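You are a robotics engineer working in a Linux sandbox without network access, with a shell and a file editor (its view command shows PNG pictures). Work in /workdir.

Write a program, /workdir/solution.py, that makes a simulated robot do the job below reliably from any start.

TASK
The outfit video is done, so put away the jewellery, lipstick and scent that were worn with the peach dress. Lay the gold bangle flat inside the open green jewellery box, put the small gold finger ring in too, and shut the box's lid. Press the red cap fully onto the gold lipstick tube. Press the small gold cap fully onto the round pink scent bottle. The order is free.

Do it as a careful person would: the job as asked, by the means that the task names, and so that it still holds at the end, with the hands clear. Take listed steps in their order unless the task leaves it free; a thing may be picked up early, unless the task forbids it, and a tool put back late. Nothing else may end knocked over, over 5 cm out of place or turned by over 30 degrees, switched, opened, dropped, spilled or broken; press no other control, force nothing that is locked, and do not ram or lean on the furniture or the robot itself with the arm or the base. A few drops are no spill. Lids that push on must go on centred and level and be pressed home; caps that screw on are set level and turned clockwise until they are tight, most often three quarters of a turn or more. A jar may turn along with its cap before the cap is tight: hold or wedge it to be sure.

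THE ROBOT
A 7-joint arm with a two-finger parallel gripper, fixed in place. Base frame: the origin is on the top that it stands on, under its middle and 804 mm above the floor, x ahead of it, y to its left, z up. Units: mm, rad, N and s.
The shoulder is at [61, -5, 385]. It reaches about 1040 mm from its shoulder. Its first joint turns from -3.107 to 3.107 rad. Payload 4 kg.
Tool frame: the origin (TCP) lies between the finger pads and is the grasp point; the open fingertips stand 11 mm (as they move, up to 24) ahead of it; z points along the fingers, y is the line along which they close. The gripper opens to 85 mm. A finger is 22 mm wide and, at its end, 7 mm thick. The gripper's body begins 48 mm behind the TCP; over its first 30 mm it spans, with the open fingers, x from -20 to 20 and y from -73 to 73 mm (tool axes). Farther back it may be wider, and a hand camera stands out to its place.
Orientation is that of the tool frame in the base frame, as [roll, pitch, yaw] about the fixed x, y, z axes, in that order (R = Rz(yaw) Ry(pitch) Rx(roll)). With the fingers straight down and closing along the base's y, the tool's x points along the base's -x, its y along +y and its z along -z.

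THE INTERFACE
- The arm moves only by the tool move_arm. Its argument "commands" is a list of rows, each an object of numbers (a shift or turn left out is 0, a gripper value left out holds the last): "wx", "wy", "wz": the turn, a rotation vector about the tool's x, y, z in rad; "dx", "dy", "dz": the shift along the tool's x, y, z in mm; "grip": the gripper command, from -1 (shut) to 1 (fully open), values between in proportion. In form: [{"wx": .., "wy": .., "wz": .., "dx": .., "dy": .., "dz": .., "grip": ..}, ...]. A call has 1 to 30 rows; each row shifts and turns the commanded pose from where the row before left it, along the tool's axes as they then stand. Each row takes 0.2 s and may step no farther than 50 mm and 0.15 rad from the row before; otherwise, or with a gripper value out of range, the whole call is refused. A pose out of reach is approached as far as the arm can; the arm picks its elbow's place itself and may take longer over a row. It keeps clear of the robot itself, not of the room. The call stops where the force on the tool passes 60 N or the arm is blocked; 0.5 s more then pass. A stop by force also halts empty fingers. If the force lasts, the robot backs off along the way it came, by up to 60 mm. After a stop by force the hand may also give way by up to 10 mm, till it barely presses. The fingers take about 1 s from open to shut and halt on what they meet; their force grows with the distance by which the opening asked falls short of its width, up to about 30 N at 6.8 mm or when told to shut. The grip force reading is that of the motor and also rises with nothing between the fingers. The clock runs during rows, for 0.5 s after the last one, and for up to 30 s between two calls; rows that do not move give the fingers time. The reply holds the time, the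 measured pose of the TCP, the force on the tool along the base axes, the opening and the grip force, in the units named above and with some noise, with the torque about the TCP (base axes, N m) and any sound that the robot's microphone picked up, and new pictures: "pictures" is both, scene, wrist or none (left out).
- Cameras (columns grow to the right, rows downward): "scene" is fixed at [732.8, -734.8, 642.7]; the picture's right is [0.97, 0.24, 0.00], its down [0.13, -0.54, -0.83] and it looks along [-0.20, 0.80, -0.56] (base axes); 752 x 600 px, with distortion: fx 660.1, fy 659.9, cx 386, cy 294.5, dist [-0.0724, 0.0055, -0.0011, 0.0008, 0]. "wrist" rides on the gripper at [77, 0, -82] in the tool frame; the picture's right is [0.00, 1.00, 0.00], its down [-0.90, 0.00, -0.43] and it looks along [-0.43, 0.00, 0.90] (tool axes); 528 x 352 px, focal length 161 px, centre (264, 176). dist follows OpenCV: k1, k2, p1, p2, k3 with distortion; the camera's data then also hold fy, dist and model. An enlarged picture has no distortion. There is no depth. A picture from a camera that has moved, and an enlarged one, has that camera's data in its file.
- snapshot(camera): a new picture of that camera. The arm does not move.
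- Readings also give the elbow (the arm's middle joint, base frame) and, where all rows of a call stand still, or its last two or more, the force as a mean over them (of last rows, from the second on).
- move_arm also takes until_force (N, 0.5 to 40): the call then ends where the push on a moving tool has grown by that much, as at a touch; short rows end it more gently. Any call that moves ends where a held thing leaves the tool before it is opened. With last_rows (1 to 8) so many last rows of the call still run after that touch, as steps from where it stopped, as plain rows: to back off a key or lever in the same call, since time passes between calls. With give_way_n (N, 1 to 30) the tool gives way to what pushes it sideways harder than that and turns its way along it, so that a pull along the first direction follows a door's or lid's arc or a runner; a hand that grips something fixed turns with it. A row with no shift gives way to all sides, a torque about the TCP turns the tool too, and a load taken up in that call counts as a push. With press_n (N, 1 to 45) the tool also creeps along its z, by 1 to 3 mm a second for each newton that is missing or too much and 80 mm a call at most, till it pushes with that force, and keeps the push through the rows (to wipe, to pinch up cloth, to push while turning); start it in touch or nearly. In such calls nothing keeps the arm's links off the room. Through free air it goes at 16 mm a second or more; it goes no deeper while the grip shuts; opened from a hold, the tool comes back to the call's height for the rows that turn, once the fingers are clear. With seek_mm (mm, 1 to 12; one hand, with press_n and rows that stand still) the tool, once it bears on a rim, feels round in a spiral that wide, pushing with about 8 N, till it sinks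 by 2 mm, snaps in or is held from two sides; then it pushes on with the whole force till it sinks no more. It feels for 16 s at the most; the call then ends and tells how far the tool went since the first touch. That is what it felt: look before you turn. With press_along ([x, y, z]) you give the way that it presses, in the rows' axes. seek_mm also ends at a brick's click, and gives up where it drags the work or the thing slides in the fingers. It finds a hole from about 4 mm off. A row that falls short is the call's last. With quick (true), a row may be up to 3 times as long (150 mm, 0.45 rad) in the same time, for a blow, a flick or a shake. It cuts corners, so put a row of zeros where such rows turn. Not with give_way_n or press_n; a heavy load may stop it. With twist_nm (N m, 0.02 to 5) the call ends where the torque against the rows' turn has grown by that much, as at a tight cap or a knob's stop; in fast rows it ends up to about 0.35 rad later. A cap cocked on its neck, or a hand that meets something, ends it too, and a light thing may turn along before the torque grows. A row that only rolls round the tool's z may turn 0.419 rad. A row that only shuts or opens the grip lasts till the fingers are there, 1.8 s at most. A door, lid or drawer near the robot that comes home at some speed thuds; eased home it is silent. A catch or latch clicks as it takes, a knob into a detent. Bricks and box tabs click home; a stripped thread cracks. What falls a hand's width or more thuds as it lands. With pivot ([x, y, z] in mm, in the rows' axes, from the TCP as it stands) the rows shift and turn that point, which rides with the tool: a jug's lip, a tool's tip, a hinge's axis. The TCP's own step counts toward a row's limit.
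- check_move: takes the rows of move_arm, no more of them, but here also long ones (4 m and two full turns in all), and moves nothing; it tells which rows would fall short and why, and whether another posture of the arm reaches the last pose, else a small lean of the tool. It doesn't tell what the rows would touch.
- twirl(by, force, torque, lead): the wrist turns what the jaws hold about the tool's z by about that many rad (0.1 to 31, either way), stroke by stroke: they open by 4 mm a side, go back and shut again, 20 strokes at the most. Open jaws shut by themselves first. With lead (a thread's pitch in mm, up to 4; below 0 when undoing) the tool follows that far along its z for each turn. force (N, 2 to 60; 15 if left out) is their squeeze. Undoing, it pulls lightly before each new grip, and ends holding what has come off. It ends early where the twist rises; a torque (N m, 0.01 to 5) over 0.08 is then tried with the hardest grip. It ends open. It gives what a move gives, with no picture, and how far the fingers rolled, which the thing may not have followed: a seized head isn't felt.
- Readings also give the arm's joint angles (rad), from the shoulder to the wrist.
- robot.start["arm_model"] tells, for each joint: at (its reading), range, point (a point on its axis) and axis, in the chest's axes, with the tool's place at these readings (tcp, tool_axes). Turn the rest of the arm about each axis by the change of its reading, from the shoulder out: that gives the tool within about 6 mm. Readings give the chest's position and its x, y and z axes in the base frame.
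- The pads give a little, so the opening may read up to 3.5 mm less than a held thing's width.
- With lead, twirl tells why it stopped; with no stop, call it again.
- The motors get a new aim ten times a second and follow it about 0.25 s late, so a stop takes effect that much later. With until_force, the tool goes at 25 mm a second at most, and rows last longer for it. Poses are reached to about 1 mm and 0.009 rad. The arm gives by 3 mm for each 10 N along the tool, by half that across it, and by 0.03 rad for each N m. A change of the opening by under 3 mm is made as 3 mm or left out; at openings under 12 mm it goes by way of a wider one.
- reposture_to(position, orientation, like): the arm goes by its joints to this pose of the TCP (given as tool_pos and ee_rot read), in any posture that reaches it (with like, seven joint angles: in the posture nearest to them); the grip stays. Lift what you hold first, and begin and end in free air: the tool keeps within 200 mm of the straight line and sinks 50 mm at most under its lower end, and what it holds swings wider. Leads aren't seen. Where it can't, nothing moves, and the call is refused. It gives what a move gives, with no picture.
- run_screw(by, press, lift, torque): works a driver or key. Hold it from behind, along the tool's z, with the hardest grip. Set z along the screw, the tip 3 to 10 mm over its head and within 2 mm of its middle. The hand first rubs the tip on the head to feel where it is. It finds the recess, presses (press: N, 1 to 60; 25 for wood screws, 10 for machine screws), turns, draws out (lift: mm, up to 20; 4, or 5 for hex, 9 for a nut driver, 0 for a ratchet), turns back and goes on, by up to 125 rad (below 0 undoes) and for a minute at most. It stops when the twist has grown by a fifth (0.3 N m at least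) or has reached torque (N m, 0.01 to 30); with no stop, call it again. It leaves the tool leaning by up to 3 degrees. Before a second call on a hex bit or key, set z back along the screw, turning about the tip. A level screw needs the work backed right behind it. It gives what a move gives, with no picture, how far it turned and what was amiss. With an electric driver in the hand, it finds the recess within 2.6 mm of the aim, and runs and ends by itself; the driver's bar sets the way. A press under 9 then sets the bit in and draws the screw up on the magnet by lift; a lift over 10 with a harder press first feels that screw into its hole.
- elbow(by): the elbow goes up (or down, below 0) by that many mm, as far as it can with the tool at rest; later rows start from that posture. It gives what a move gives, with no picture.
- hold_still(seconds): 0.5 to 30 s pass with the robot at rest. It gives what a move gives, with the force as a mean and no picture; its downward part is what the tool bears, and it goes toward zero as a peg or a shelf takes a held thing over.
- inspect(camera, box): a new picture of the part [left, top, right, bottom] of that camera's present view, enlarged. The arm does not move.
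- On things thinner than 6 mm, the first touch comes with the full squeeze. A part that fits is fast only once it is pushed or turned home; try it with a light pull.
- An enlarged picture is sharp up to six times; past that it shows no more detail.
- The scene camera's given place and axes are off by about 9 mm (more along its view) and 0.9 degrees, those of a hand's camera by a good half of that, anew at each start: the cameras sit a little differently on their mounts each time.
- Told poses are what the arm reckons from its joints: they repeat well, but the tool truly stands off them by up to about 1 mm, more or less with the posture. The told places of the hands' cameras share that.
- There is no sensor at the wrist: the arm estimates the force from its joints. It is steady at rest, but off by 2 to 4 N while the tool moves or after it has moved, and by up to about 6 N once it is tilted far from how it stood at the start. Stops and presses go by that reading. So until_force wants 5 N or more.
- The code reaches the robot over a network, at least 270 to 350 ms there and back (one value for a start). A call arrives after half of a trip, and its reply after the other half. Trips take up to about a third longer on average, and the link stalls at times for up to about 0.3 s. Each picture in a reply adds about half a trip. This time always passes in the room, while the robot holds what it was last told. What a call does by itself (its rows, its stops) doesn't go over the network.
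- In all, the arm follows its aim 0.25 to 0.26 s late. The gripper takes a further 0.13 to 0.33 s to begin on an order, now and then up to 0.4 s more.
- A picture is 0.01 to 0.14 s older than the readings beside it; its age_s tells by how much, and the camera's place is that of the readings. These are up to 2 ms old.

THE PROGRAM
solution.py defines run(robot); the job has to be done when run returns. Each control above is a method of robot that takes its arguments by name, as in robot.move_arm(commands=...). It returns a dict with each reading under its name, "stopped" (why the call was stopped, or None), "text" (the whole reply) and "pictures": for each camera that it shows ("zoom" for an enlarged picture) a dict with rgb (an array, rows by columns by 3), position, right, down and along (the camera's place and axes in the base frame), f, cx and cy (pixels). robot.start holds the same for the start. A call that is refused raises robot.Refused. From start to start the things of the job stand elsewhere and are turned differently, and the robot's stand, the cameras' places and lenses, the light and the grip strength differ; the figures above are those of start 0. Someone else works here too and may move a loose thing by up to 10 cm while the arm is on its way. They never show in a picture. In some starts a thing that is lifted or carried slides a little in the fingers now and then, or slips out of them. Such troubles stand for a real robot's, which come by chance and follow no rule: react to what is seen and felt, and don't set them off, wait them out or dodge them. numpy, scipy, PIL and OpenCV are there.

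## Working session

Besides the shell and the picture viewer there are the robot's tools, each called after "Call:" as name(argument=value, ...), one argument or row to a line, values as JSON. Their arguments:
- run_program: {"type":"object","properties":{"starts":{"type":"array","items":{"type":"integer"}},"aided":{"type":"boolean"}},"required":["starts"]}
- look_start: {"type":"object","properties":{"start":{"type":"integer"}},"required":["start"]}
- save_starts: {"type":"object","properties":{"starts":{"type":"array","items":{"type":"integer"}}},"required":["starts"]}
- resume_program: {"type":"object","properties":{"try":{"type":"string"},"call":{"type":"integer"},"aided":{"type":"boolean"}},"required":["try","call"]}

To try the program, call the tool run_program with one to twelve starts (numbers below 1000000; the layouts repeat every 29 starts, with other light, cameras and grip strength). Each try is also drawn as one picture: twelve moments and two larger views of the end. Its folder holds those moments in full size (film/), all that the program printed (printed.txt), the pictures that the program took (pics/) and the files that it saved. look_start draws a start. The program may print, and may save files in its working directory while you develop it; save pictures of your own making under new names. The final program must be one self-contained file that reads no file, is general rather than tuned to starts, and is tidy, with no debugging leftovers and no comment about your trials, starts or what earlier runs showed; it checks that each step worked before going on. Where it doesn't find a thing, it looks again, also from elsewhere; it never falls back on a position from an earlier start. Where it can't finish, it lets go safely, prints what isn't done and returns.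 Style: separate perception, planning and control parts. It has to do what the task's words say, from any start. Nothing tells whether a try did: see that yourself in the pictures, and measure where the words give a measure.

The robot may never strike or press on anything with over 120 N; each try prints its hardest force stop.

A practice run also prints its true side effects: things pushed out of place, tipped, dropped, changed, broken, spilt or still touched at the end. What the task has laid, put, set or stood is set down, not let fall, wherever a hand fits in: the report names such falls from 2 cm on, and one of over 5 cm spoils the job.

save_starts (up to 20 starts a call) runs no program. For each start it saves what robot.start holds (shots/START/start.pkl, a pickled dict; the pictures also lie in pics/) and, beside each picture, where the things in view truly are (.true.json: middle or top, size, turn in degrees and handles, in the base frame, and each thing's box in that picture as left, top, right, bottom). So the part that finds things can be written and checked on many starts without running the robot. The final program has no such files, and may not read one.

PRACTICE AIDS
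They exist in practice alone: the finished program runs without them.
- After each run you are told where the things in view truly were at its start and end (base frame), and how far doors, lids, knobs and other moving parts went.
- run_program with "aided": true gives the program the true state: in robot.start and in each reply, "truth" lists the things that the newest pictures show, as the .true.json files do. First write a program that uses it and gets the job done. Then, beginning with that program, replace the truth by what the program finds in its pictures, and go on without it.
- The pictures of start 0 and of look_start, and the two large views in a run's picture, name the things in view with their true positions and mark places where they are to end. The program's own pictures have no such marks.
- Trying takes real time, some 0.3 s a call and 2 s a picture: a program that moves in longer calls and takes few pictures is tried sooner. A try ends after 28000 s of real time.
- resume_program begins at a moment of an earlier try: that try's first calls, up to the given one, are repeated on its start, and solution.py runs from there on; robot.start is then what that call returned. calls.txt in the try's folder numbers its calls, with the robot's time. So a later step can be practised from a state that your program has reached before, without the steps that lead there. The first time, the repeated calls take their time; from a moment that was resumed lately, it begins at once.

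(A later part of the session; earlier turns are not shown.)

View /tmp/m.png

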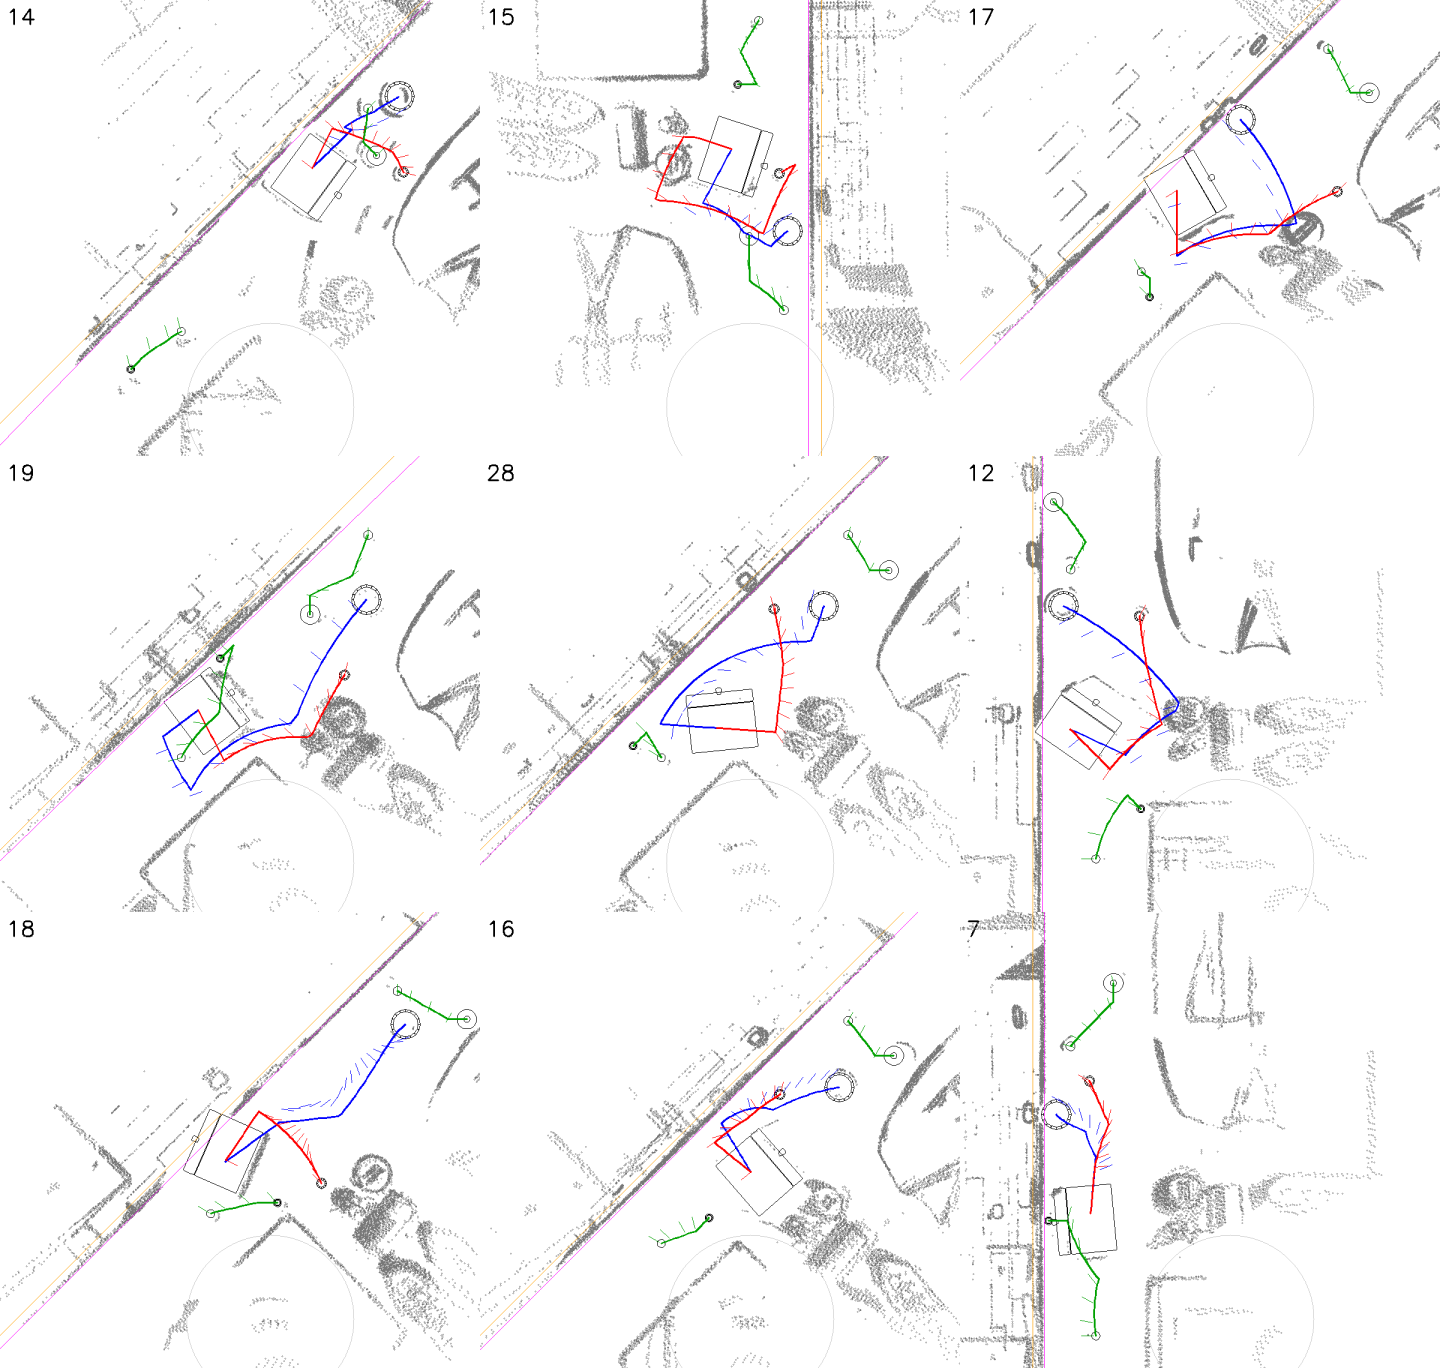

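```bash
cd /workdir; wc -l src/*.py; cat src/a_head.py; cat src/d_cameras.py
```

```text
   24 src/a_head.py
  231 src/b_shapes.py
  283 src/c_vision.py
  245 src/d_cameras.py
  584 src/e_planning.py
  122 src/f_control.py
  567 src/g_job.py
 2056 total
"""Put the bangle and the ring into the jewellery box, shut it, and cap the lipstick and the scent.

Parts: shapes and geometry, perception, planning, control, and the job that ties them together.
Units are mm, rad and N; places are in the base frame unless a name says otherwise.
"""
import copy
import itertools
from contextlib import suppress
from dataclasses import dataclass, replace
from functools import cached_property, lru_cache

import cv2
import numpy as np
from scipy.optimize import least_squares
from scipy.spatial import ConvexHull, cKDTree
from scipy.spatial.transform import Rotation

UP = np.array([0.0, 0.0, 1.0])


class Setback(Exception):
    """A step did not work out; the job looks again and retries."""


def guesses_for(name, z, lids=(LID_OPEN,)):
    """The attitudes in which a thing may stand on a surface at height z."""
    if name == BOX:
        return [Thing(name, level(UP * z, yaw), lid) for yaw in np.radians(np.arange(0, 360, 15)) for lid in lids]
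    return [Thing(name, level(UP * z))]


def fallen_guesses(name, z, box):
    """The attitudes in which a thing may have come to rest after a fall; `box` is the box, if near."""
    def resting(R, height):
        thing = Thing(name, Pose(np.zeros(3), R))
        return thing.shifted(UP * (height - thing.points()[:, 2].min()))

    if name in SOCKETS:
        attitudes = [np.eye(3)] + [turn(bearing(yaw) * np.pi / 2) for yaw in np.radians(np.arange(0, 180, 15))]
        heights = (0, BOX_FLOOR if box.lid > LID_SHUT else LID_TOP) if box else (0,)
        return [resting(R, z + height) for R in attitudes for height in heights]
    guesses = [resting(np.eye(3), z + height) for height in (0, BOX_FLOOR, 16, 27, 38, BOX_HEIGHT)]
    if box:
        guesses += [resting(turn(box.pose.R @ bearing(side) * lean), z + BOX_FLOOR / 2)
                    for side in np.radians((0, 90, 180, 270)) for lean in (0.65, 1.0)]
    return guesses


def within_reach(point, margin=0.0):
    """Whether a place lies on the part of the table that the arm works on."""
    distance = flat_distance(point, SHOULDER)
    slack = margin / max(distance, 1.0)
    return 140 - margin < distance < 1090 + margin and -0.9 - slack < azimuth(point) < 2.15 + slack


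def unexplained(view, others):
    """The view's colour maps without what the other things account for."""
    colours = {colour: likeness.copy() for colour, likeness in view.colours.items()}
    for other in others:
        if view.pose.local(other.points())[:, 2].min() > 20:
            spread = 2 * int(np.ceil(4 * view.f / view.depth(other.middle))) + 1
            for colour, mask in paint(view, other, np.zeros(2), tuple(view.size)).items():
                colours[colour][cv2.dilate(mask.astype(np.uint8), np.ones((spread, spread))) > 0] = 0
    return colours


def candidates(view, guesses, others, allowed=within_reach):
    """Where a thing may be in a view, the likeliest place first."""
    return [thing for score, thing in detect(view, unexplained(view, others), guesses, allowed) if score > 0.3]


def survey(view, z):
    """For each thing its candidates in one view; each thing's best accounts for its colours."""
    found = {}
    for name in SHAPES:
        found[name] = candidates(view, guesses_for(name, z), [things[0] for things in found.values() if things])
    return found


def skew_of(view, things):
    """By how much, over its focal length, a view shows the things beside where they are."""
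    shifts = []
    for thing in things:
        score, matched = match(view, view.colours, thing, int(35 * view.f / view.depth(thing.middle)))
        if score > 0.4:
            shifts.append(view.project(matched.middle) - view.project(thing.middle))
    return np.median(shifts, axis=0) / view.f if shifts else None


def displaced(view, thing, others):
    """The thing at another place nearby, if a view plainly shows it there rather than at its own; else None."""
    colours, scale = unexplained(view, others), view.f / view.depth(thing.middle)
    (here, _), (there, moved) = (match(view, colours, thing, int(reach * scale)) for reach in (12, 115))
    return moved if there > max(0.36, here + 0.22) and flat_distance(moved.middle, thing.middle) < 130 else None


def screens_of(things):
    """Point sets of the box's walls and lid, which may hide other things."""
    return [screen for thing in things if thing.name == BOX for screen in thing.screens()]


def shown_share(view, screens, points):
    """The share of the points that a view would show past the screens."""
    hulls = [cv2.convexHull(view.project(screen).astype(np.float32)) for screen in screens]
    pixels = view.project(points)
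    free = [all(cv2.pointPolygonTest(hull, pixel, False) < 0 for hull in hulls) for pixel in pixels.tolist()]
    return np.mean(view.contains(pixels) & free)


def rate(views, thing, others, slack, height_slack, tilt_slack=0.0):
    """The thing fitted to the views near where it is thought to be, and a merit that is over 0 if it is there."""
    view = views[-1]
    reach = int(slack * view.f / view.depth(thing.middle)) + 1
    score, matched = match(view, unexplained(view, others), thing, reach)
    if thing.name == BOX:
        result = fit(views, matched, (8, 8, height_slack, 0, 0, 0.1, 0.1), 10)
        return min(result.support - 0.4, score - 0.25), result.thing
    freedom = (4, 4, height_slack, tilt_slack, tilt_slack, 0.2 * (abs(thing.axis[2]) < 0.95))
    result = fit(views, matched if score > 0.25 else thing, freedom, 3, screens_of(others))
    return min(3 * (result.support - 0.5), result.support + score - 0.85), result.thing


def confirm(views, thing, others, slack, height_slack):
    """The thing fitted to the views; None if they do not show it near where it is thought to be."""
    merit, fitted = rate(views, thing, others, slack, height_slack)
    return fitted if merit > 0 else None


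def is_unmoved(view, thing, screens, tolerance):
    """Whether what the view shows of a thing past the screens lies where it should."""
    result = fit([view], thing, (2, 2, 0.5, 0, 0, 0.02 * (thing.name == BOX)), 1.5 * tolerance, screens)
    is_seen = result.support > (0.3 if thing.name == BOX else 0.45)
    return is_seen and flat_distance(result.thing.middle, thing.middle) < tolerance


def hollowness(view, cap, height):
    """How much darker the end of a cap at that height is in its middle than at its rim, and how squarely it is seen."""
    def brightness(*radii):
        pixels = view.project(cap.pose.apply(lathe(*((radius, height) for radius in radii))))[None].astype(np.float32)
        return np.median(cv2.remap(view.rgb.max(axis=2), pixels[..., 0], pixels[..., 1], cv2.INTER_LINEAR))

    toward = view.pose.p - cap.middle
    facing = cap.axis @ toward / np.linalg.norm(toward) * (1 if height else -1)
    return 1 - brightness(3, 5, 6.5) / (max(brightness(cap.radius - 0.7), brightness(cap.radius - 1.2)) + 1.0), facing


def interpret(views, place, guesses, others):
    """How a fallen thing lies near a place, of all the guesses; None if none fits the views."""
    def rated(guess):
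        height_slack, tilt_slack = (3, 0.2) if guess.name in HOOPS else (0.5, 0)
        placed = views[-1].slid(guess.shifted(place - guess.middle), guess.middle[2])
        return rate(views, placed, others, 12, height_slack, tilt_slack)

    merit, thing = max(map(rated, guesses), key=lambda pair: pair[0])
    if merit <= 0:
        return None
    if thing.name in HOOPS and thing.axis[2] > np.cos(0.14):
        thing = Thing(thing.name, level(thing.middle - UP * thing.height / 2))
    if thing.name in SOCKETS:
        ends = [(*hollowness(view, thing, height), height) for view in views for height in (0, thing.height)]
        hollow, _, height = max(ends, key=lambda end: end[1])
        if (hollow > 0.25) == (height > 0):
            thing = thing.nudged(np.concatenate([np.zeros(3), np.pi * thing.pose.R[:, 0], [0]]))
    return thing


def outline_shift(view, thing, other):
    """How far apart the outlines of a thing at two poses are, across the line of sight."""
    ways = np.array([bearing(angle)[:2] for angle in np.linspace(0, 2 * np.pi, 12, endpoint=False)])
    first, second = ((view.project(each.points()) @ ways.T).max(0) for each in (thing, other))
    return np.abs(first - second).max() * view.depth(thing.middle) / view.f


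def clutter_in(view, z, known, hand):
    """Places on the table at which the view shows edges that neither the known things nor the hand explain."""
    scale = view.f / max(view.pose.p[2] - z, 50)
    light = np.log(cv2.GaussianBlur(view.rgb.astype(np.float32), (0, 0), max(1.0, 1.2 * scale)) + 12)
    slope = np.hypot(*np.gradient(light, axis=(0, 1))).max(axis=2) * scale
    explained = np.zeros(slope.shape, np.uint8)
    for thing in known:
        if view.pose.local(thing.points())[:, 2].min() > 20:
            for mask in paint(view, thing, np.zeros(2), tuple(view.size)).values():
                explained[mask] = 1
    for point in hand[view.pose.local(hand)[:, 2] > 20]:
        pixel = np.round(view.project(point)).astype(int).tolist()
        cv2.circle(explained, pixel, int(view.f * 5 / view.depth(point)), 1, -1)
    spread = 2 * int(7 * scale) + 1
    rows, columns = np.nonzero((slope > 0.035) & (cv2.dilate(explained, np.ones((spread, spread))) == 0))
    every = max(1, len(rows) // 1500)
    places = [view.at_height(pixel, z) for pixel in zip(columns[::every], rows[::every])]
    return np.array([place[:2] for place in places if place is not None]).reshape(-1, 2)


def table_edge(clutter, places):
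    """The longest line of clutter near the places that has them all on one side, as a frame whose x points out."""
    best, edge = 20, None
    for angle in np.radians(np.arange(360)):
        frame = level(max(places, key=lambda place: place @ bearing(angle)), angle)
        out, along = ((clutter - frame.p[:2]) @ frame.R[:2, :2]).T
        counts, steps, _ = np.histogram2d(out, along, (np.arange(10, 200, 8), np.arange(-1200, 1200, 20)))
        lengths = np.count_nonzero(counts, axis=1) - steps[:-1] / 20
        if lengths.max() > best:
            best, edge = lengths.max(), frame.shifted(bearing(angle) * steps[lengths.argmax()])
    return edge


def solve_mount(sightings, point):
    """From (view, pixel) pairs of one point: how the camera sits off its told pose, the point, the misses."""
    spread = np.array([30, 30, 10, 5, 5, 8, 0.01, 0.01, 0.01])

    def unpack(values):
        shift, place, twist = np.split(values * spread, 3)
        return Pose(place, turn(twist)), point + shift

    def misses(values):
        mount, moved = unpack(values)
        return np.array([(view.placed(view.pose @ mount).project(moved) - pixel) * view.depth(point) / view.f
                         for view, pixel in sightings])

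    values = np.zeros(9)
    for tolerance in (2.0, 0.3):
        values = least_squares(lambda v: np.append(misses(v) / tolerance, v), values, loss="cauchy").x
    return *unpack(values), np.linalg.norm(misses(values), axis=1)


class Cameras:
    """Takes pictures and hands them on as Views, with the hand camera's measured mount allowed for."""

    def __init__(self, robot):
        self.robot = robot
        self.whole = {name: View.of(picture) for name, picture in robot.start["pictures"].items()}
        self.told_seat = tool_pose(robot.start).inverse() @ self.whole["wrist"].pose
        self.mount = ORIGIN
        self.scene_skew = None

    @property
    def seat(self):
        """The hand camera's pose in the tool frame."""
        return self.told_seat @ self.mount

    def prospect(self, tool):
        """The hand camera's whole field of view with the tool at a pose, for planning."""
        return self.whole["wrist"].placed(tool @ self.seat)

    def enlarged(self, camera, corner, size):
        box = [int(value) for value in (*corner, *(corner + size))]
        view = View.of(self.robot.inspect(camera=camera, box=box)["pictures"]["zoom"])
        return view.placed(view.pose @ self.mount) if camera == "wrist" else view

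    def overview(self, camera):
        """All that a camera sees, in finer detail than its plain picture."""
        whole = self.whole[camera].size
        part = np.round(whole * 0.55).astype(int)
        corners = itertools.product(*((0, rest) for rest in whole - part))
        return View.joined([self.enlarged(camera, np.array(corner), part) for corner in corners])

    def glance(self):
        """The scene camera's plain picture, with its measured skew allowed for."""
        view = View.of(self.robot.snapshot(camera="scene")["pictures"]["scene"])
        return View(view.rgb, view.pose, view.f, view.centre + self.scene_skew * view.f)

    def close_up(self, tool, point, radius):
        """The hand camera's view of a ball about a point, with the tool standing at `tool`."""
        whole = self.prospect(tool)
        share = np.clip(2.3 * whole.f * radius / max(whole.depth(point), 20) / whole.size[1], 1 / 6, 1)
        size = np.round(whole.size * share).astype(int)
        return self.enlarged("wrist", np.clip(np.round(whole.project(point) - size / 2), 0, whole.size - size), size)
```

```bash
cd /workdir; cat src/g_job.py
```

```text
# ======================================================================================
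# The job
# ======================================================================================

ROUNDS, ATTEMPTS = 3, 4
HARMLESS_FALL = 25.0
DEPTH_SLACK = 15.0        # how far the hand camera may sit off along its view
CAP_GAP = 2.5             # the largest gap that is measured under a cap that is home
RIM_SEARCH = [(0, 0), (0, -0.8), (-0.8, 0), (0.8, 0), (0, 0.8), (-1, -1), (1, -1), (1, 1), (-1, 1),
              (0, -1.7), (-1.7, 0), (1.7, 0), (0, 1.7)]
SEARCH_PLACES = [(520, -0.1), (400, 0.7), (760, -0.3), (330, 1.4), (780, 0.4), (300, -0.2), (620, 1.0)]


class Job:
    """Knows where the things are and what the hand holds, and does the steps."""

    def __init__(self, robot):
        self.arm = Arm(robot)
        self.cameras = Cameras(robot)
        self.table = 0.0
        self.edge = None          # of the table
        self.things = {}          # those that the hand camera has confirmed
        self.hints = {}           # where the scene camera suggests them
        self.clutter = {}         # round each thing
        self.fallen = {}          # how far each thing fell that has not been set down since
        self.vacated = []         # things as they lay where they were taken from
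        self.failures = []        # poses of the tool at the setbacks of the present step
        self.lids = (LID_OPEN,)   # the angles at which the lid may be
        self.held = None          # the thing in the hand, in the hand camera's frame
        self.held_look = None     # the same as the pictures show it, in the tool frame

    # ---- what is known ----

    def note(self, thing):
        """Record a thing, and give it as recorded: no hoop lies lower than the table."""
        sunk = max(0, self.table - thing.points()[:, 2].min()) if thing.name in HOOPS else 0
        self.things[thing.name] = thing.shifted(UP * sunk)
        return self.things[thing.name]

    def others(self, *names):
        return [thing for name, thing in self.things.items() if name not in names]

    @property
    def all_clutter(self):
        return np.vstack([np.empty((0, 2)), *self.clutter.values()])

    def room(self, *without):
        return Room.among(self.table, self.others(*without), self.all_clutter, self.failures)

    def room_at(self, base, name):
        """The room for putting a thing on `base`; hoops in the box are too low to be in the way."""
        return self.room(name, *(HOOPS if base == BOX else [base]))

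    @property
    def grip(self):
        """The tool's pose in the frame of the held thing."""
        return (self.cameras.seat @ self.held.pose).inverse()

    def load(self, tool):
        """The held thing, with the tool at a pose."""
        return replace(self.held, pose=tool @ self.grip.inverse())

    @property
    def body(self):
        return carried_body(self.held.name, self.grip) if self.held else hand_points(round(self.arm.opening))

    @property
    def hand_screens(self):
        """What the hand and its load hide from the hand camera, in the tool frame."""
        return hand_screens(round(self.arm.opening)) + (self.load(ORIGIN).screens() if self.held else [])

    def guesses(self, name):
        """The attitudes in which a thing is looked for."""
        if name not in self.fallen:
            return guesses_for(name, self.table, self.lids)
        known, box = self.things.get(name), self.things.get(BOX)
        is_far_from_box = box and known and outside(box, known.middle) >= 120
        return fallen_guesses(name, self.table, None if is_far_from_box else box)

    def spots(self, name):
        """The places, as (cost, pose), at which a thing may end."""
        if name in SOCKETS:
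            return [(0, self.things[SOCKETS[name].base].pose.shifted(UP * SOCKETS[name].home))]
        box = self.things[BOX]
        return floor_spots(box, *(hoop for hoop in self.others(name) if hoop.name in HOOPS and lies_in(hoop, box)))

    def free_places(self):
        """The places on the table from which things have been taken, the latest last."""
        return [thing.middle for thing in self.vacated if thing.points()[:, 2].min() < self.table + 4]

    # ---- moving and looking ----

    def route(self, goal, *without):
        box = self.things.get(BOX)
        hazards = (box if box and box.lid > LID_SHUT else None, self.edge) if self.held else ()
        return plan_route(self.arm.pose, self.arm.twist, goal, self.body, self.room(*without), *hazards)

    def travel(self, goal, *without):
        """Take the hand to a pose, clear of all the things but those named."""
        _, poses = self.route(goal, *without)
        if poses is None:
            self.failures.append(goal)
            raise Setback("there is no clear way for the hand")
        self.arm.go(poses)

    def watch(self):
        """Follow, roughly, the tall things that someone has moved; gives their names."""
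        if self.cameras.scene_skew is None:
            return []
        view = self.cameras.glance()
        moved = [displaced(view, self.things[name], self.others(name)) for name in TALL_THINGS if name in self.things]
        return [self.note(thing).name for thing in moved if thing]

    def views_of(self, thing, distance, shifts, **wishes):
        """Poses from which to look at a thing."""
        self.watch()
        point = thing.pose.apply(UP * (60 if thing.name == BOX else thing.height * 0.7))
        room = self.room() if thing.name == BOX else self.room(thing.name)
        return plan_views(point, distance, shifts, self.cameras.seat, self.body, room, **wishes)

    def close_up(self, thing, margin):
        points = thing.points()
        middle = (points.min(0) + points.max(0)) / 2
        return self.cameras.close_up(self.arm.pose, middle, np.linalg.norm(points - middle, axis=1).max() + margin)

    def examine(self, name, view, allowed=within_reach):
        """Look closely at a view's candidates for a thing, and note the first that proves to be it."""
        others = self.others(name)
        for candidate in candidates(view, self.guesses(name), others, allowed):
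            close = self.close_up(candidate, 15)
            if name in self.fallen:
                thing = interpret([close], candidate.middle, self.guesses(name), others)
            else:
                thing = confirm([close], candidate, others, 6, DEPTH_SLACK)
                thing = thing and close.slid(thing, candidate.middle[2])
            if thing:
                self.note(thing)
                self.clutter[name] = clutter_in(view, self.table, self.things.values(), self.arm.pose.apply(self.body))
                return close
        return None

    def look_round(self, hint, sides):
        """Look for a thing near a place, from up to so many sides."""
        def is_near(point, margin):
            return flat_distance(point, hint.middle) < 170 + margin

        tried = []
        for _ in range(sides):
            self.travel(self.views_of(hint, 420 if hint.name == BOX else 330, [0], avoid=tried)[0])
            view = self.close_up(hint, 130)
            tried.append(view.pose.p)
            close = self.examine(hint.name, view, is_near)
            if close:
                return close
        return None

    def search(self, name):
        """A close view of a thing: where it was, where the scene camera shows it, or else anywhere on the table."""
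        hints = [self.things[name]] if name in self.things else self.hints.pop(name, [])[:1]
        close = hints and self.look_round(hints[0], 3 if name in self.fallen else 2)
        if not close:
            self.things.pop(name, None)
            for hint in candidates(self.cameras.overview("scene"), self.guesses(name), [])[:2]:
                close = close or self.look_round(hint, 2)
        for distance, angle in SEARCH_PLACES:
            if not close:
                self.travel(self.views_of(Thing(RING, level(table_place(distance, angle, self.table))), 400, [0])[0])
                close = self.examine(name, self.cameras.overview("wrist"))
        if not close:
            if name in HOLDS:
                self.fallen.setdefault(name, 0.0)
            raise Setback(f"the {name} is not to be seen")
        return close

    def locate(self, name):
        """Find a thing; if it has fallen, also tell from several sides how it lies."""
        views = [self.search(name)]
        if name in self.fallen:
            thing = self.things[name]
            for _ in range(2):
                self.travel(self.views_of(thing, 200, [0], slant=0.6, avoid=[view.pose.p for view in views])[0])
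                views.append(self.close_up(thing, 20))
            self.note(interpret(views[1:], thing.middle, self.guesses(name), self.others(name)) or thing)
        return self.things[name]

    def views_from_two_sides(self, thing, like):
        """Close views of a thing from two places near the orientation `like`."""
        views = []
        for pose in self.views_of(thing, 270 if thing.name == BOX else 185, [-35, 35], like=like):
            self.travel(pose)
            views.append(self.close_up(thing, 12))
        return views

    def measure(self, name, like):
        """Place a thing exactly, with the hand near the orientation `like`."""
        thing = confirm(self.views_from_two_sides(self.things[name], like), self.things[name], self.others(name), 8, 3)
        if not thing:
            raise Setback(f"the {name} is not where it was")
        return self.note(thing)

    def sees_in_place(self, thing, tolerance):
        screens = [self.arm.pose.apply(screen) for screen in self.hand_screens] + screens_of(self.others(thing.name))
        return is_unmoved(self.close_up(thing, 10), thing, screens, tolerance)

    def hover_over(self, thing, hover, *without):
        """Go to a pose over a thing, and make sure that the thing is still there and no other has come near."""
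        self.travel(hover, *without)
        self.arm.settle(hover, 1.0)
        for name in self.watch():
            raise Setback(f"the {name} has been moved")
        if not self.sees_in_place(thing, 5 if thing.name == BOX else 2.5):
            raise Setback(f"the {thing.name} is not where it was")

    def calibrate(self):
        """Measure how the hand camera sits and how high the table is, by viewing one thing from all round."""
        plans = [(name, calibration_poses(self.things[name].middle, self.cameras.seat, self.room()))
                 for name in (RING, BANGLE, GOLD_CAP, RED_CAP) if name in self.things]
        for name, poses in sorted(plans, key=lambda plan: -len(plan[1])):
            thing, sightings = self.things[name], []
            for pose in poses:
                self.travel(pose)
                view = self.close_up(thing, 28)
                seen = confirm([view], thing, [], 28, DEPTH_SLACK)
                if seen:
                    sightings.append((view, view.project(seen.middle)))
            if len(sightings) >= 6:
                mount, middle, misses = solve_mount(sightings, thing.middle)
                table = middle[2] - thing.height / 2
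                if np.sum(misses < 1.1) >= max(6, 0.7 * len(misses)) and abs(table) < 12:
                    self.cameras.mount, self.table = mount, table
                    return
        raise Setback("the hand camera could not be calibrated")

    def get_bearings(self):
        """Find all the things and the table's edge, and measure how the two cameras sit."""
        scene = self.cameras.overview("scene")
        self.hints = survey(scene, self.table)
        self.arm.grip(30)
        views = {}
        for name in (*TALL_THINGS, *HOOPS, GOLD_CAP):    # last the cap, which has the outline of the ring
            try:
                views[name] = self.search(name)
            except Setback as setback:
                print(f"Looking round: {setback}.")
        self.calibrate()
        for name, view in views.items():
            old, true_view = self.things[name], view.placed(view.pose @ self.cameras.mount)
            place = true_view.at_height(view.project(old.middle), self.table + old.height / 2)
            self.things[name] = old.shifted(place - old.middle)
        self.edge = table_edge(self.all_clutter, [ORIGIN.p, *(thing.pose.p for thing in self.things.values())])
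        self.cameras.scene_skew = skew_of(scene, [self.things[name] for name in TALL_THINGS if name in views])

    # ---- handling ----

    def is_holding(self):
        return self.arm.opening > HOLDS[self.held.name].width - 3.8

    def check_grip(self):
        """Make sure that the thing is still held, and allow for any slide between the fingers."""
        if not self.is_holding():
            raise Setback(f"the {self.held.name} is not in the hand")
        seat, thing = self.cameras.seat, self.load(ORIGIN)
        view = self.close_up(self.load(self.arm.pose), 10)
        near, fingers = view.placed(seat), hand_screens(round(self.arm.opening))
        if self.held_look is None:
            thing = fit([near], thing, (0, 2), 3, fingers).thing
        result = fit([near], self.held_look or thing, (2, 1, 2, 0.01, 0.03, 0.01), 4, fingers)
        if self.held_look is None:
            self.held_look = result.thing
        elif result.support > 0.5 and outline_shift(near, result.thing, self.held_look) > 0.8:
            thing = replace(thing, pose=result.thing.pose @ self.held_look.pose.inverse() @ thing.pose)
            self.held_look = result.thing
        self.held = replace(thing, pose=seat.inverse() @ thing.pose)
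        return view

    def take(self, thing, visit):
        """Pick a thing up by a Visit planned for it; gives the Visit as it was made."""
        name, hold = thing.name, HOLDS[thing.name]
        self.arm.grip(hold.opening)
        measured = self.measure(name, visit.pose.R)
        visit = visit.shifted(measured.middle - thing.middle)
        self.hover_over(measured, visit.hover, name)
        # A hoop is so thin that the fingertips have to rest on what it lies on.
        touched = self.arm.feel(visit.pose.shifted(UP * -6 * (name in HOOPS)))
        if touched and self.arm.pose.p[2] > visit.pose.p[2] + 3:
            self.arm.go([visit.hover], 20)
            raise Setback(f"the fingers met something above the {name}")
        if name in SOCKETS:
            self.arm.settle(visit.pose, 1.0, 2)
        self.arm.grip(0)
        if abs(self.arm.opening - hold.width) > 3.8:
            self.arm.grip(hold.opening)
            self.arm.go([visit.hover], 20)
            raise Setback(f"the fingers did not close on the {name}")
        camera = self.close_up(measured, 10).pose
        self.held, self.held_look = replace(measured, pose=camera.inverse() @ measured.pose), None
        self.vacated.append(self.things.pop(name))
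        self.check_grip()
        self.arm.go([visit.hover], 20)
        return visit

    def set_down(self, visit):
        """From the hover, lower the held thing until it is borne; let go and draw back."""
        self.arm.settle(visit.hover, 1.0)
        self.arm.feel(visit.pose.shifted(UP * -12))
        if not self.is_holding():
            raise Setback(f"the {self.held.name} slipped out")
        self.arm.rise(1.0)
        self.let_go()
        self.arm.go([visit.hover], 20)

    def let_go(self):
        """Open the fingers; how the thing lies is unsure until it has been looked at."""
        name = self.held.name
        self.things[name], self.held, self.fallen[name] = self.load(self.arm.pose), None, 0.0
        self.arm.grip(release_opening(name))

    def put_back(self):
        """Set the held thing down where a thing was taken from, or else right below."""
        self.check_grip()
        spots = [(0.3 * age, level([*place[:2], self.table + 1])) for age, place in enumerate(self.free_places()[::-1])]
        _, visit = plan_visit(spots, self.grip, self.body, self.room(), 30)
        if visit and self.route(visit.hover)[1]:
            self.travel(visit.hover)
        else:
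            height = self.load(self.arm.pose).pose.p[2] - self.table
            visit = Visit(self.arm.pose.shifted(UP * -height), self.arm.pose)
        self.set_down(visit)

    def transfer(self, name, base):
        """The Visits that pick a thing up and put it in its place on `base`."""
        visits = plan_transfer(self.things[name], self.room(name), self.spots(name), self.room_at(base, name))
        if visits is None:
            raise Setback(f"the hand cannot take the {name} as it lies")
        return visits

    def placing(self, base):
        """The Visit that puts the held thing in its place on `base`."""
        name = self.held.name
        _, visit = plan_placing(name, self.grip, self.arm.pose.p, self.spots(name), self.room_at(base, name))
        if visit is None:
            raise Setback(f"the {name} cannot be put in its place with this grip")
        return visit

    def approach(self, base):
        """Carry the held thing to beside its place on `base`, from where that can be seen; gives the Visit there."""
        visit, target, room = self.placing(base), self.things[base], self.room_at(base, self.held.name)

        def wish(pose):
            shown = shown_share(self.cameras.prospect(ORIGIN), self.hand_screens, pose.local(target.landmark()))
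            return 3 * max(0, 0.7 - shown) + self.route(pose)[0]

        offsets = gate_offsets(visit.hover, self.body, target) if base == BOX else [45 * bearing(a) for a in SPINS[::3]]
        self.travel(plan_lookout(visit.hover, offsets, self.arm.pose, wish, self.body, room))
        return visit

    def bring(self, name, base):
        """Take a thing that has been located and hold it over its place on `base`; gives the Visit there."""
        self.locate(base)
        self.measure(base, self.transfer(name, base)[1].pose.R)
        self.take(self.things[name], self.transfer(name, base)[0])
        visit = base not in self.watch() and self.approach(base)
        if not visit or not self.sees_in_place(self.things[base], 5 if base == BOX else 2):
            self.locate(base)
            self.measure(base, self.placing(base).pose.R)
            visit = self.approach(base)
        self.check_grip()
        self.arm.go([visit.hover], 15)
        return visit

    def draw_out(self, ring):
        """If upright fingers cannot get round the ring, draw it over the table to where they can."""
        drawing = plan_drawing(ring, self.room(RING))
        if drawing:
            visit, way = drawing
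            self.arm.grip(DRAWING_OPENING)
            self.hover_over(ring, visit.hover, RING)
            self.arm.feel(visit.pose.shifted(UP * -6))
            self.arm.go([self.arm.pose.shifted(way - UP * 0.5)], 5)
            self.arm.go([self.arm.pose.shifted(visit.hover.p - visit.pose.p)], 10)
            self.things[RING] = ring.shifted(way)
            self.locate(RING)

    def stand_up(self, name):
        """Turn a fallen cap, grip by grip, until it stands on its mouth."""
        for _ in range(5):
            cap = self.locate(name)
            if cap.axis[2] > 0.7:
                del self.fallen[name]
                return
            spots = [cap.middle] * bool(cap.middle[2] < self.table + 30) + self.free_places()
            _, visits = plan_righting(cap, self.room(name), spots)
            if visits is None:
                raise Setback(f"the hand cannot take the {name} as it lies")
            self.take(cap, visits[0])
            self.travel(visits[1].hover)
            self.set_down(visits[1])
        raise Setback(f"the {name} does not stand upright")

    def lay_again(self, hoop):
        """Lift a hoop that has fallen into the box and set it down properly, if the fingers fit round it."""
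        room = self.room(hoop.name)
        visits = plan_transfer(hoop, room, [(0, hoop.pose)], room)
        if visits:
            self.set_down(self.take(hoop, visits[0]))

    def push_home(self, cap):
        """Press a cap that sits loosely on its place, from above with the shut fingers."""
        self.arm.grip(0)
        visit = plan_pushing(cap, self.room(cap.name, SOCKETS[cap.name].base))
        self.hover_over(cap, visit.hover)
        self.arm.go([visit.pose.shifted(UP * 4)], 5)
        self.arm.press(visit.pose, np.inf, visit.pose.p[2] - self.gap_under(cap))
        self.arm.go([visit.hover], 20)

    def is_stowed(self, name):
        """Whether a hoop is seen to lie in the box, near where it is thought to be."""
        box, thought = self.things[BOX], self.things.get(name)
        if not thought:
            return False
        flat = Thing(name, level([*thought.middle[:2], box.pose.p[2] + BOX_FLOOR]))
        views = self.views_from_two_sides(flat, self.arm.pose.R)
        hoop = interpret(views, thought.middle, [flat, thought], self.others(name))
        self.things[name] = hoop or thought
        return bool(hoop) and lies_in(hoop, box)

    def gap_under(self, cap):
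        """How far a cap stands above its home."""
        socket = SOCKETS[cap.name]
        return cap.pose.p[2] - self.things[socket.base].pose.p[2] - socket.home

    # ---- the steps ----

    def stow(self, name):
        """Lay the bangle or the ring in the box."""
        hoop = self.locate(name)
        if BOX not in self.things or not lies_in(hoop, self.things[BOX]):
            if name == RING:
                self.draw_out(hoop)
            self.set_down(self.bring(name, BOX))
        elif self.fallen.get(name, 0) > HARMLESS_FALL:
            self.lay_again(hoop)
        if not self.is_stowed(name):
            raise Setback(f"the {name} does not lie properly in the box")
        self.fallen[name] = 0.0

    def shut_lid(self, _):
        """Make sure that both hoops are in the box, and ease the lid down by its knob."""
        box = self.locate(BOX)
        for name in HOOPS:
            if box.lid > LID_SHUT and not self.is_stowed(name):
                self.stow(name)
                box = self.locate(BOX)
        if box.lid > LID_SHUT:
            self.arm.grip(KNOB_WIDTH + 16)
            box = self.measure(BOX, plan_closing(box, self.room(BOX, *HOOPS))[0].R)
            above, first, *arc = plan_closing(box, self.room(BOX, *HOOPS))
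            self.hover_over(box, above)
            self.lids = (LID_OPEN, 0.0)
            if self.arm.feel(first):
                raise Setback("the fingers met the lid")
            self.arm.settle(first, 1.0, 2)
            self.arm.grip(0)
            if abs(self.arm.opening - KNOB_WIDTH) > 4.5:
                self.arm.grip(KNOB_WIDTH + 16)
                raise Setback("the fingers did not close on the knob")
            self.arm.follow(arc[:-1], 5)
            self.arm.feel(arc[-1].shifted(UP * -6), 1.0)
            self.things[BOX], short = replace(box, lid=0.0), self.arm.pose.p[2] - arc[-1].p[2]
            self.arm.grip(KNOB_WIDTH + 16)
            self.arm.rise(50)
            if short > 6:
                raise Setback("the lid did not come right down")
        if self.measure(BOX, self.arm.pose.R).lid > LID_SHUT:
            raise Setback("the lid is not shut")

    def put_on(self, name):
        """Take a cap, guide it onto its place and press; tells whether it snapped."""
        socket = SOCKETS[name]
        if name in self.fallen:
            self.stand_up(name)
        else:
            self.locate(name)
        visit = self.bring(name, socket.base)
        mouth = self.check_grip().pose.apply(self.held.pose.p)
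        home = self.arm.pose.shifted(self.things[socket.base].pose.apply(UP * socket.home) - mouth)
        rim = home.p[2] + socket.rim - socket.home
        for offset in RIM_SEARCH:
            line = home.shifted(turn(UP * heading_of(home.R)) @ [*offset, 0])
            self.arm.settle(line.shifted(UP * (rim + 4 - line.p[2])), 0.35)
            outcome = self.arm.press(line, rim, home.p[2])
            if not self.is_holding():
                raise Setback(f"the {name} slipped out")
            if outcome != "rim":
                self.let_go()
                self.arm.rise(45)
                return outcome == "home"
            self.arm.rise(8)
        self.arm.go([visit.hover], 20)
        raise Setback(f"the {name} catches on the rim")

    def seated(self, name):
        """The cap, measured, if it sits on the thing that it belongs to; else None."""
        socket = SOCKETS[name]
        cap, base = self.things.get(name), self.things.get(socket.base)
        if not cap or not base or flat_distance(cap.middle, base.middle) > 15:
            return None
        views = self.views_from_two_sides(cap, attitude(heading_of(self.arm.pose.R), 0.5))
        guesses = [Thing(name, base.pose.shifted(UP * height)) for height in np.arange(socket.home, socket.rim + 12, 4)]
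        best = max((fit(views, guess, (1, 1, 3), 2.5) for guess in guesses), key=lambda result: result.support)
        if best.support < 0.55:
            return None
        self.things[name] = best.thing
        return best.thing

    def cap(self, name):
        """Press a cap fully onto the thing that it belongs to."""
        snapped = False
        cap = self.seated(name)
        if not cap:
            snapped = self.put_on(name)
            cap = self.seated(name)
        if cap and (not snapped or self.gap_under(cap) > CAP_GAP):
            self.push_home(cap)
            cap = self.seated(name)
        if not cap or self.gap_under(cap) > CAP_GAP:
            raise Setback(f"the {name} is not on")

    def withdraw(self):
        """Note a thing that has slipped out, put back one that is still held, and get the hand clear."""
        if self.held and not self.is_holding():
            name, place = self.held.name, self.load(self.arm.pose).pose.p
            self.things[name], self.held = Thing(name, level([*place[:2], self.table])), None
            self.fallen[name] = place[2] - self.table
        if self.held:
            self.put_back()
        self.arm.rise(max(0, self.table + CLUTTER_HEIGHT - self.arm.pose.apply(self.body)[:, 2].min()))
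        self.arm.unwind()

    def attempt(self, step, *arguments):
        """Do a step, retrying after setbacks; tells whether it got done."""
        self.failures = []
        for _ in range(ATTEMPTS):
            try:
                self.withdraw()
                step(*arguments)
                return True
            except Exception as trouble:    # whatever it is, the hand must not be left holding or touching anything
                print(f"Setback: {trouble}.")
                self.failures.append(self.arm.pose)
        return False


def run(robot):
    """Do each step that is due, come back to those that failed, and tell what is left undone."""
    job = Job(robot)
    job.attempt(job.get_bearings)
    left = {BANGLE: (job.stow, "the bangle is not in the box"), RING: (job.stow, "the ring is not in the box"),
            BOX: (job.shut_lid, "the lid is not shut"),
            RED_CAP: (job.cap, "the lipstick is not capped"), GOLD_CAP: (job.cap, "the scent is not capped")}
    for _ in range(ROUNDS):
        for name, (step, _) in list(left.items()):
            is_due = name != BOX or left.keys().isdisjoint(HOOPS)
            if is_due and job.attempt(step, name):
                del left[name]
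    undone = [what for _, what in left.values()] + ["the hand is not clear"] * (not job.attempt(job.withdraw))
    print("Not done: " + "; ".join(undone) + "." if undone else "All done.")
```

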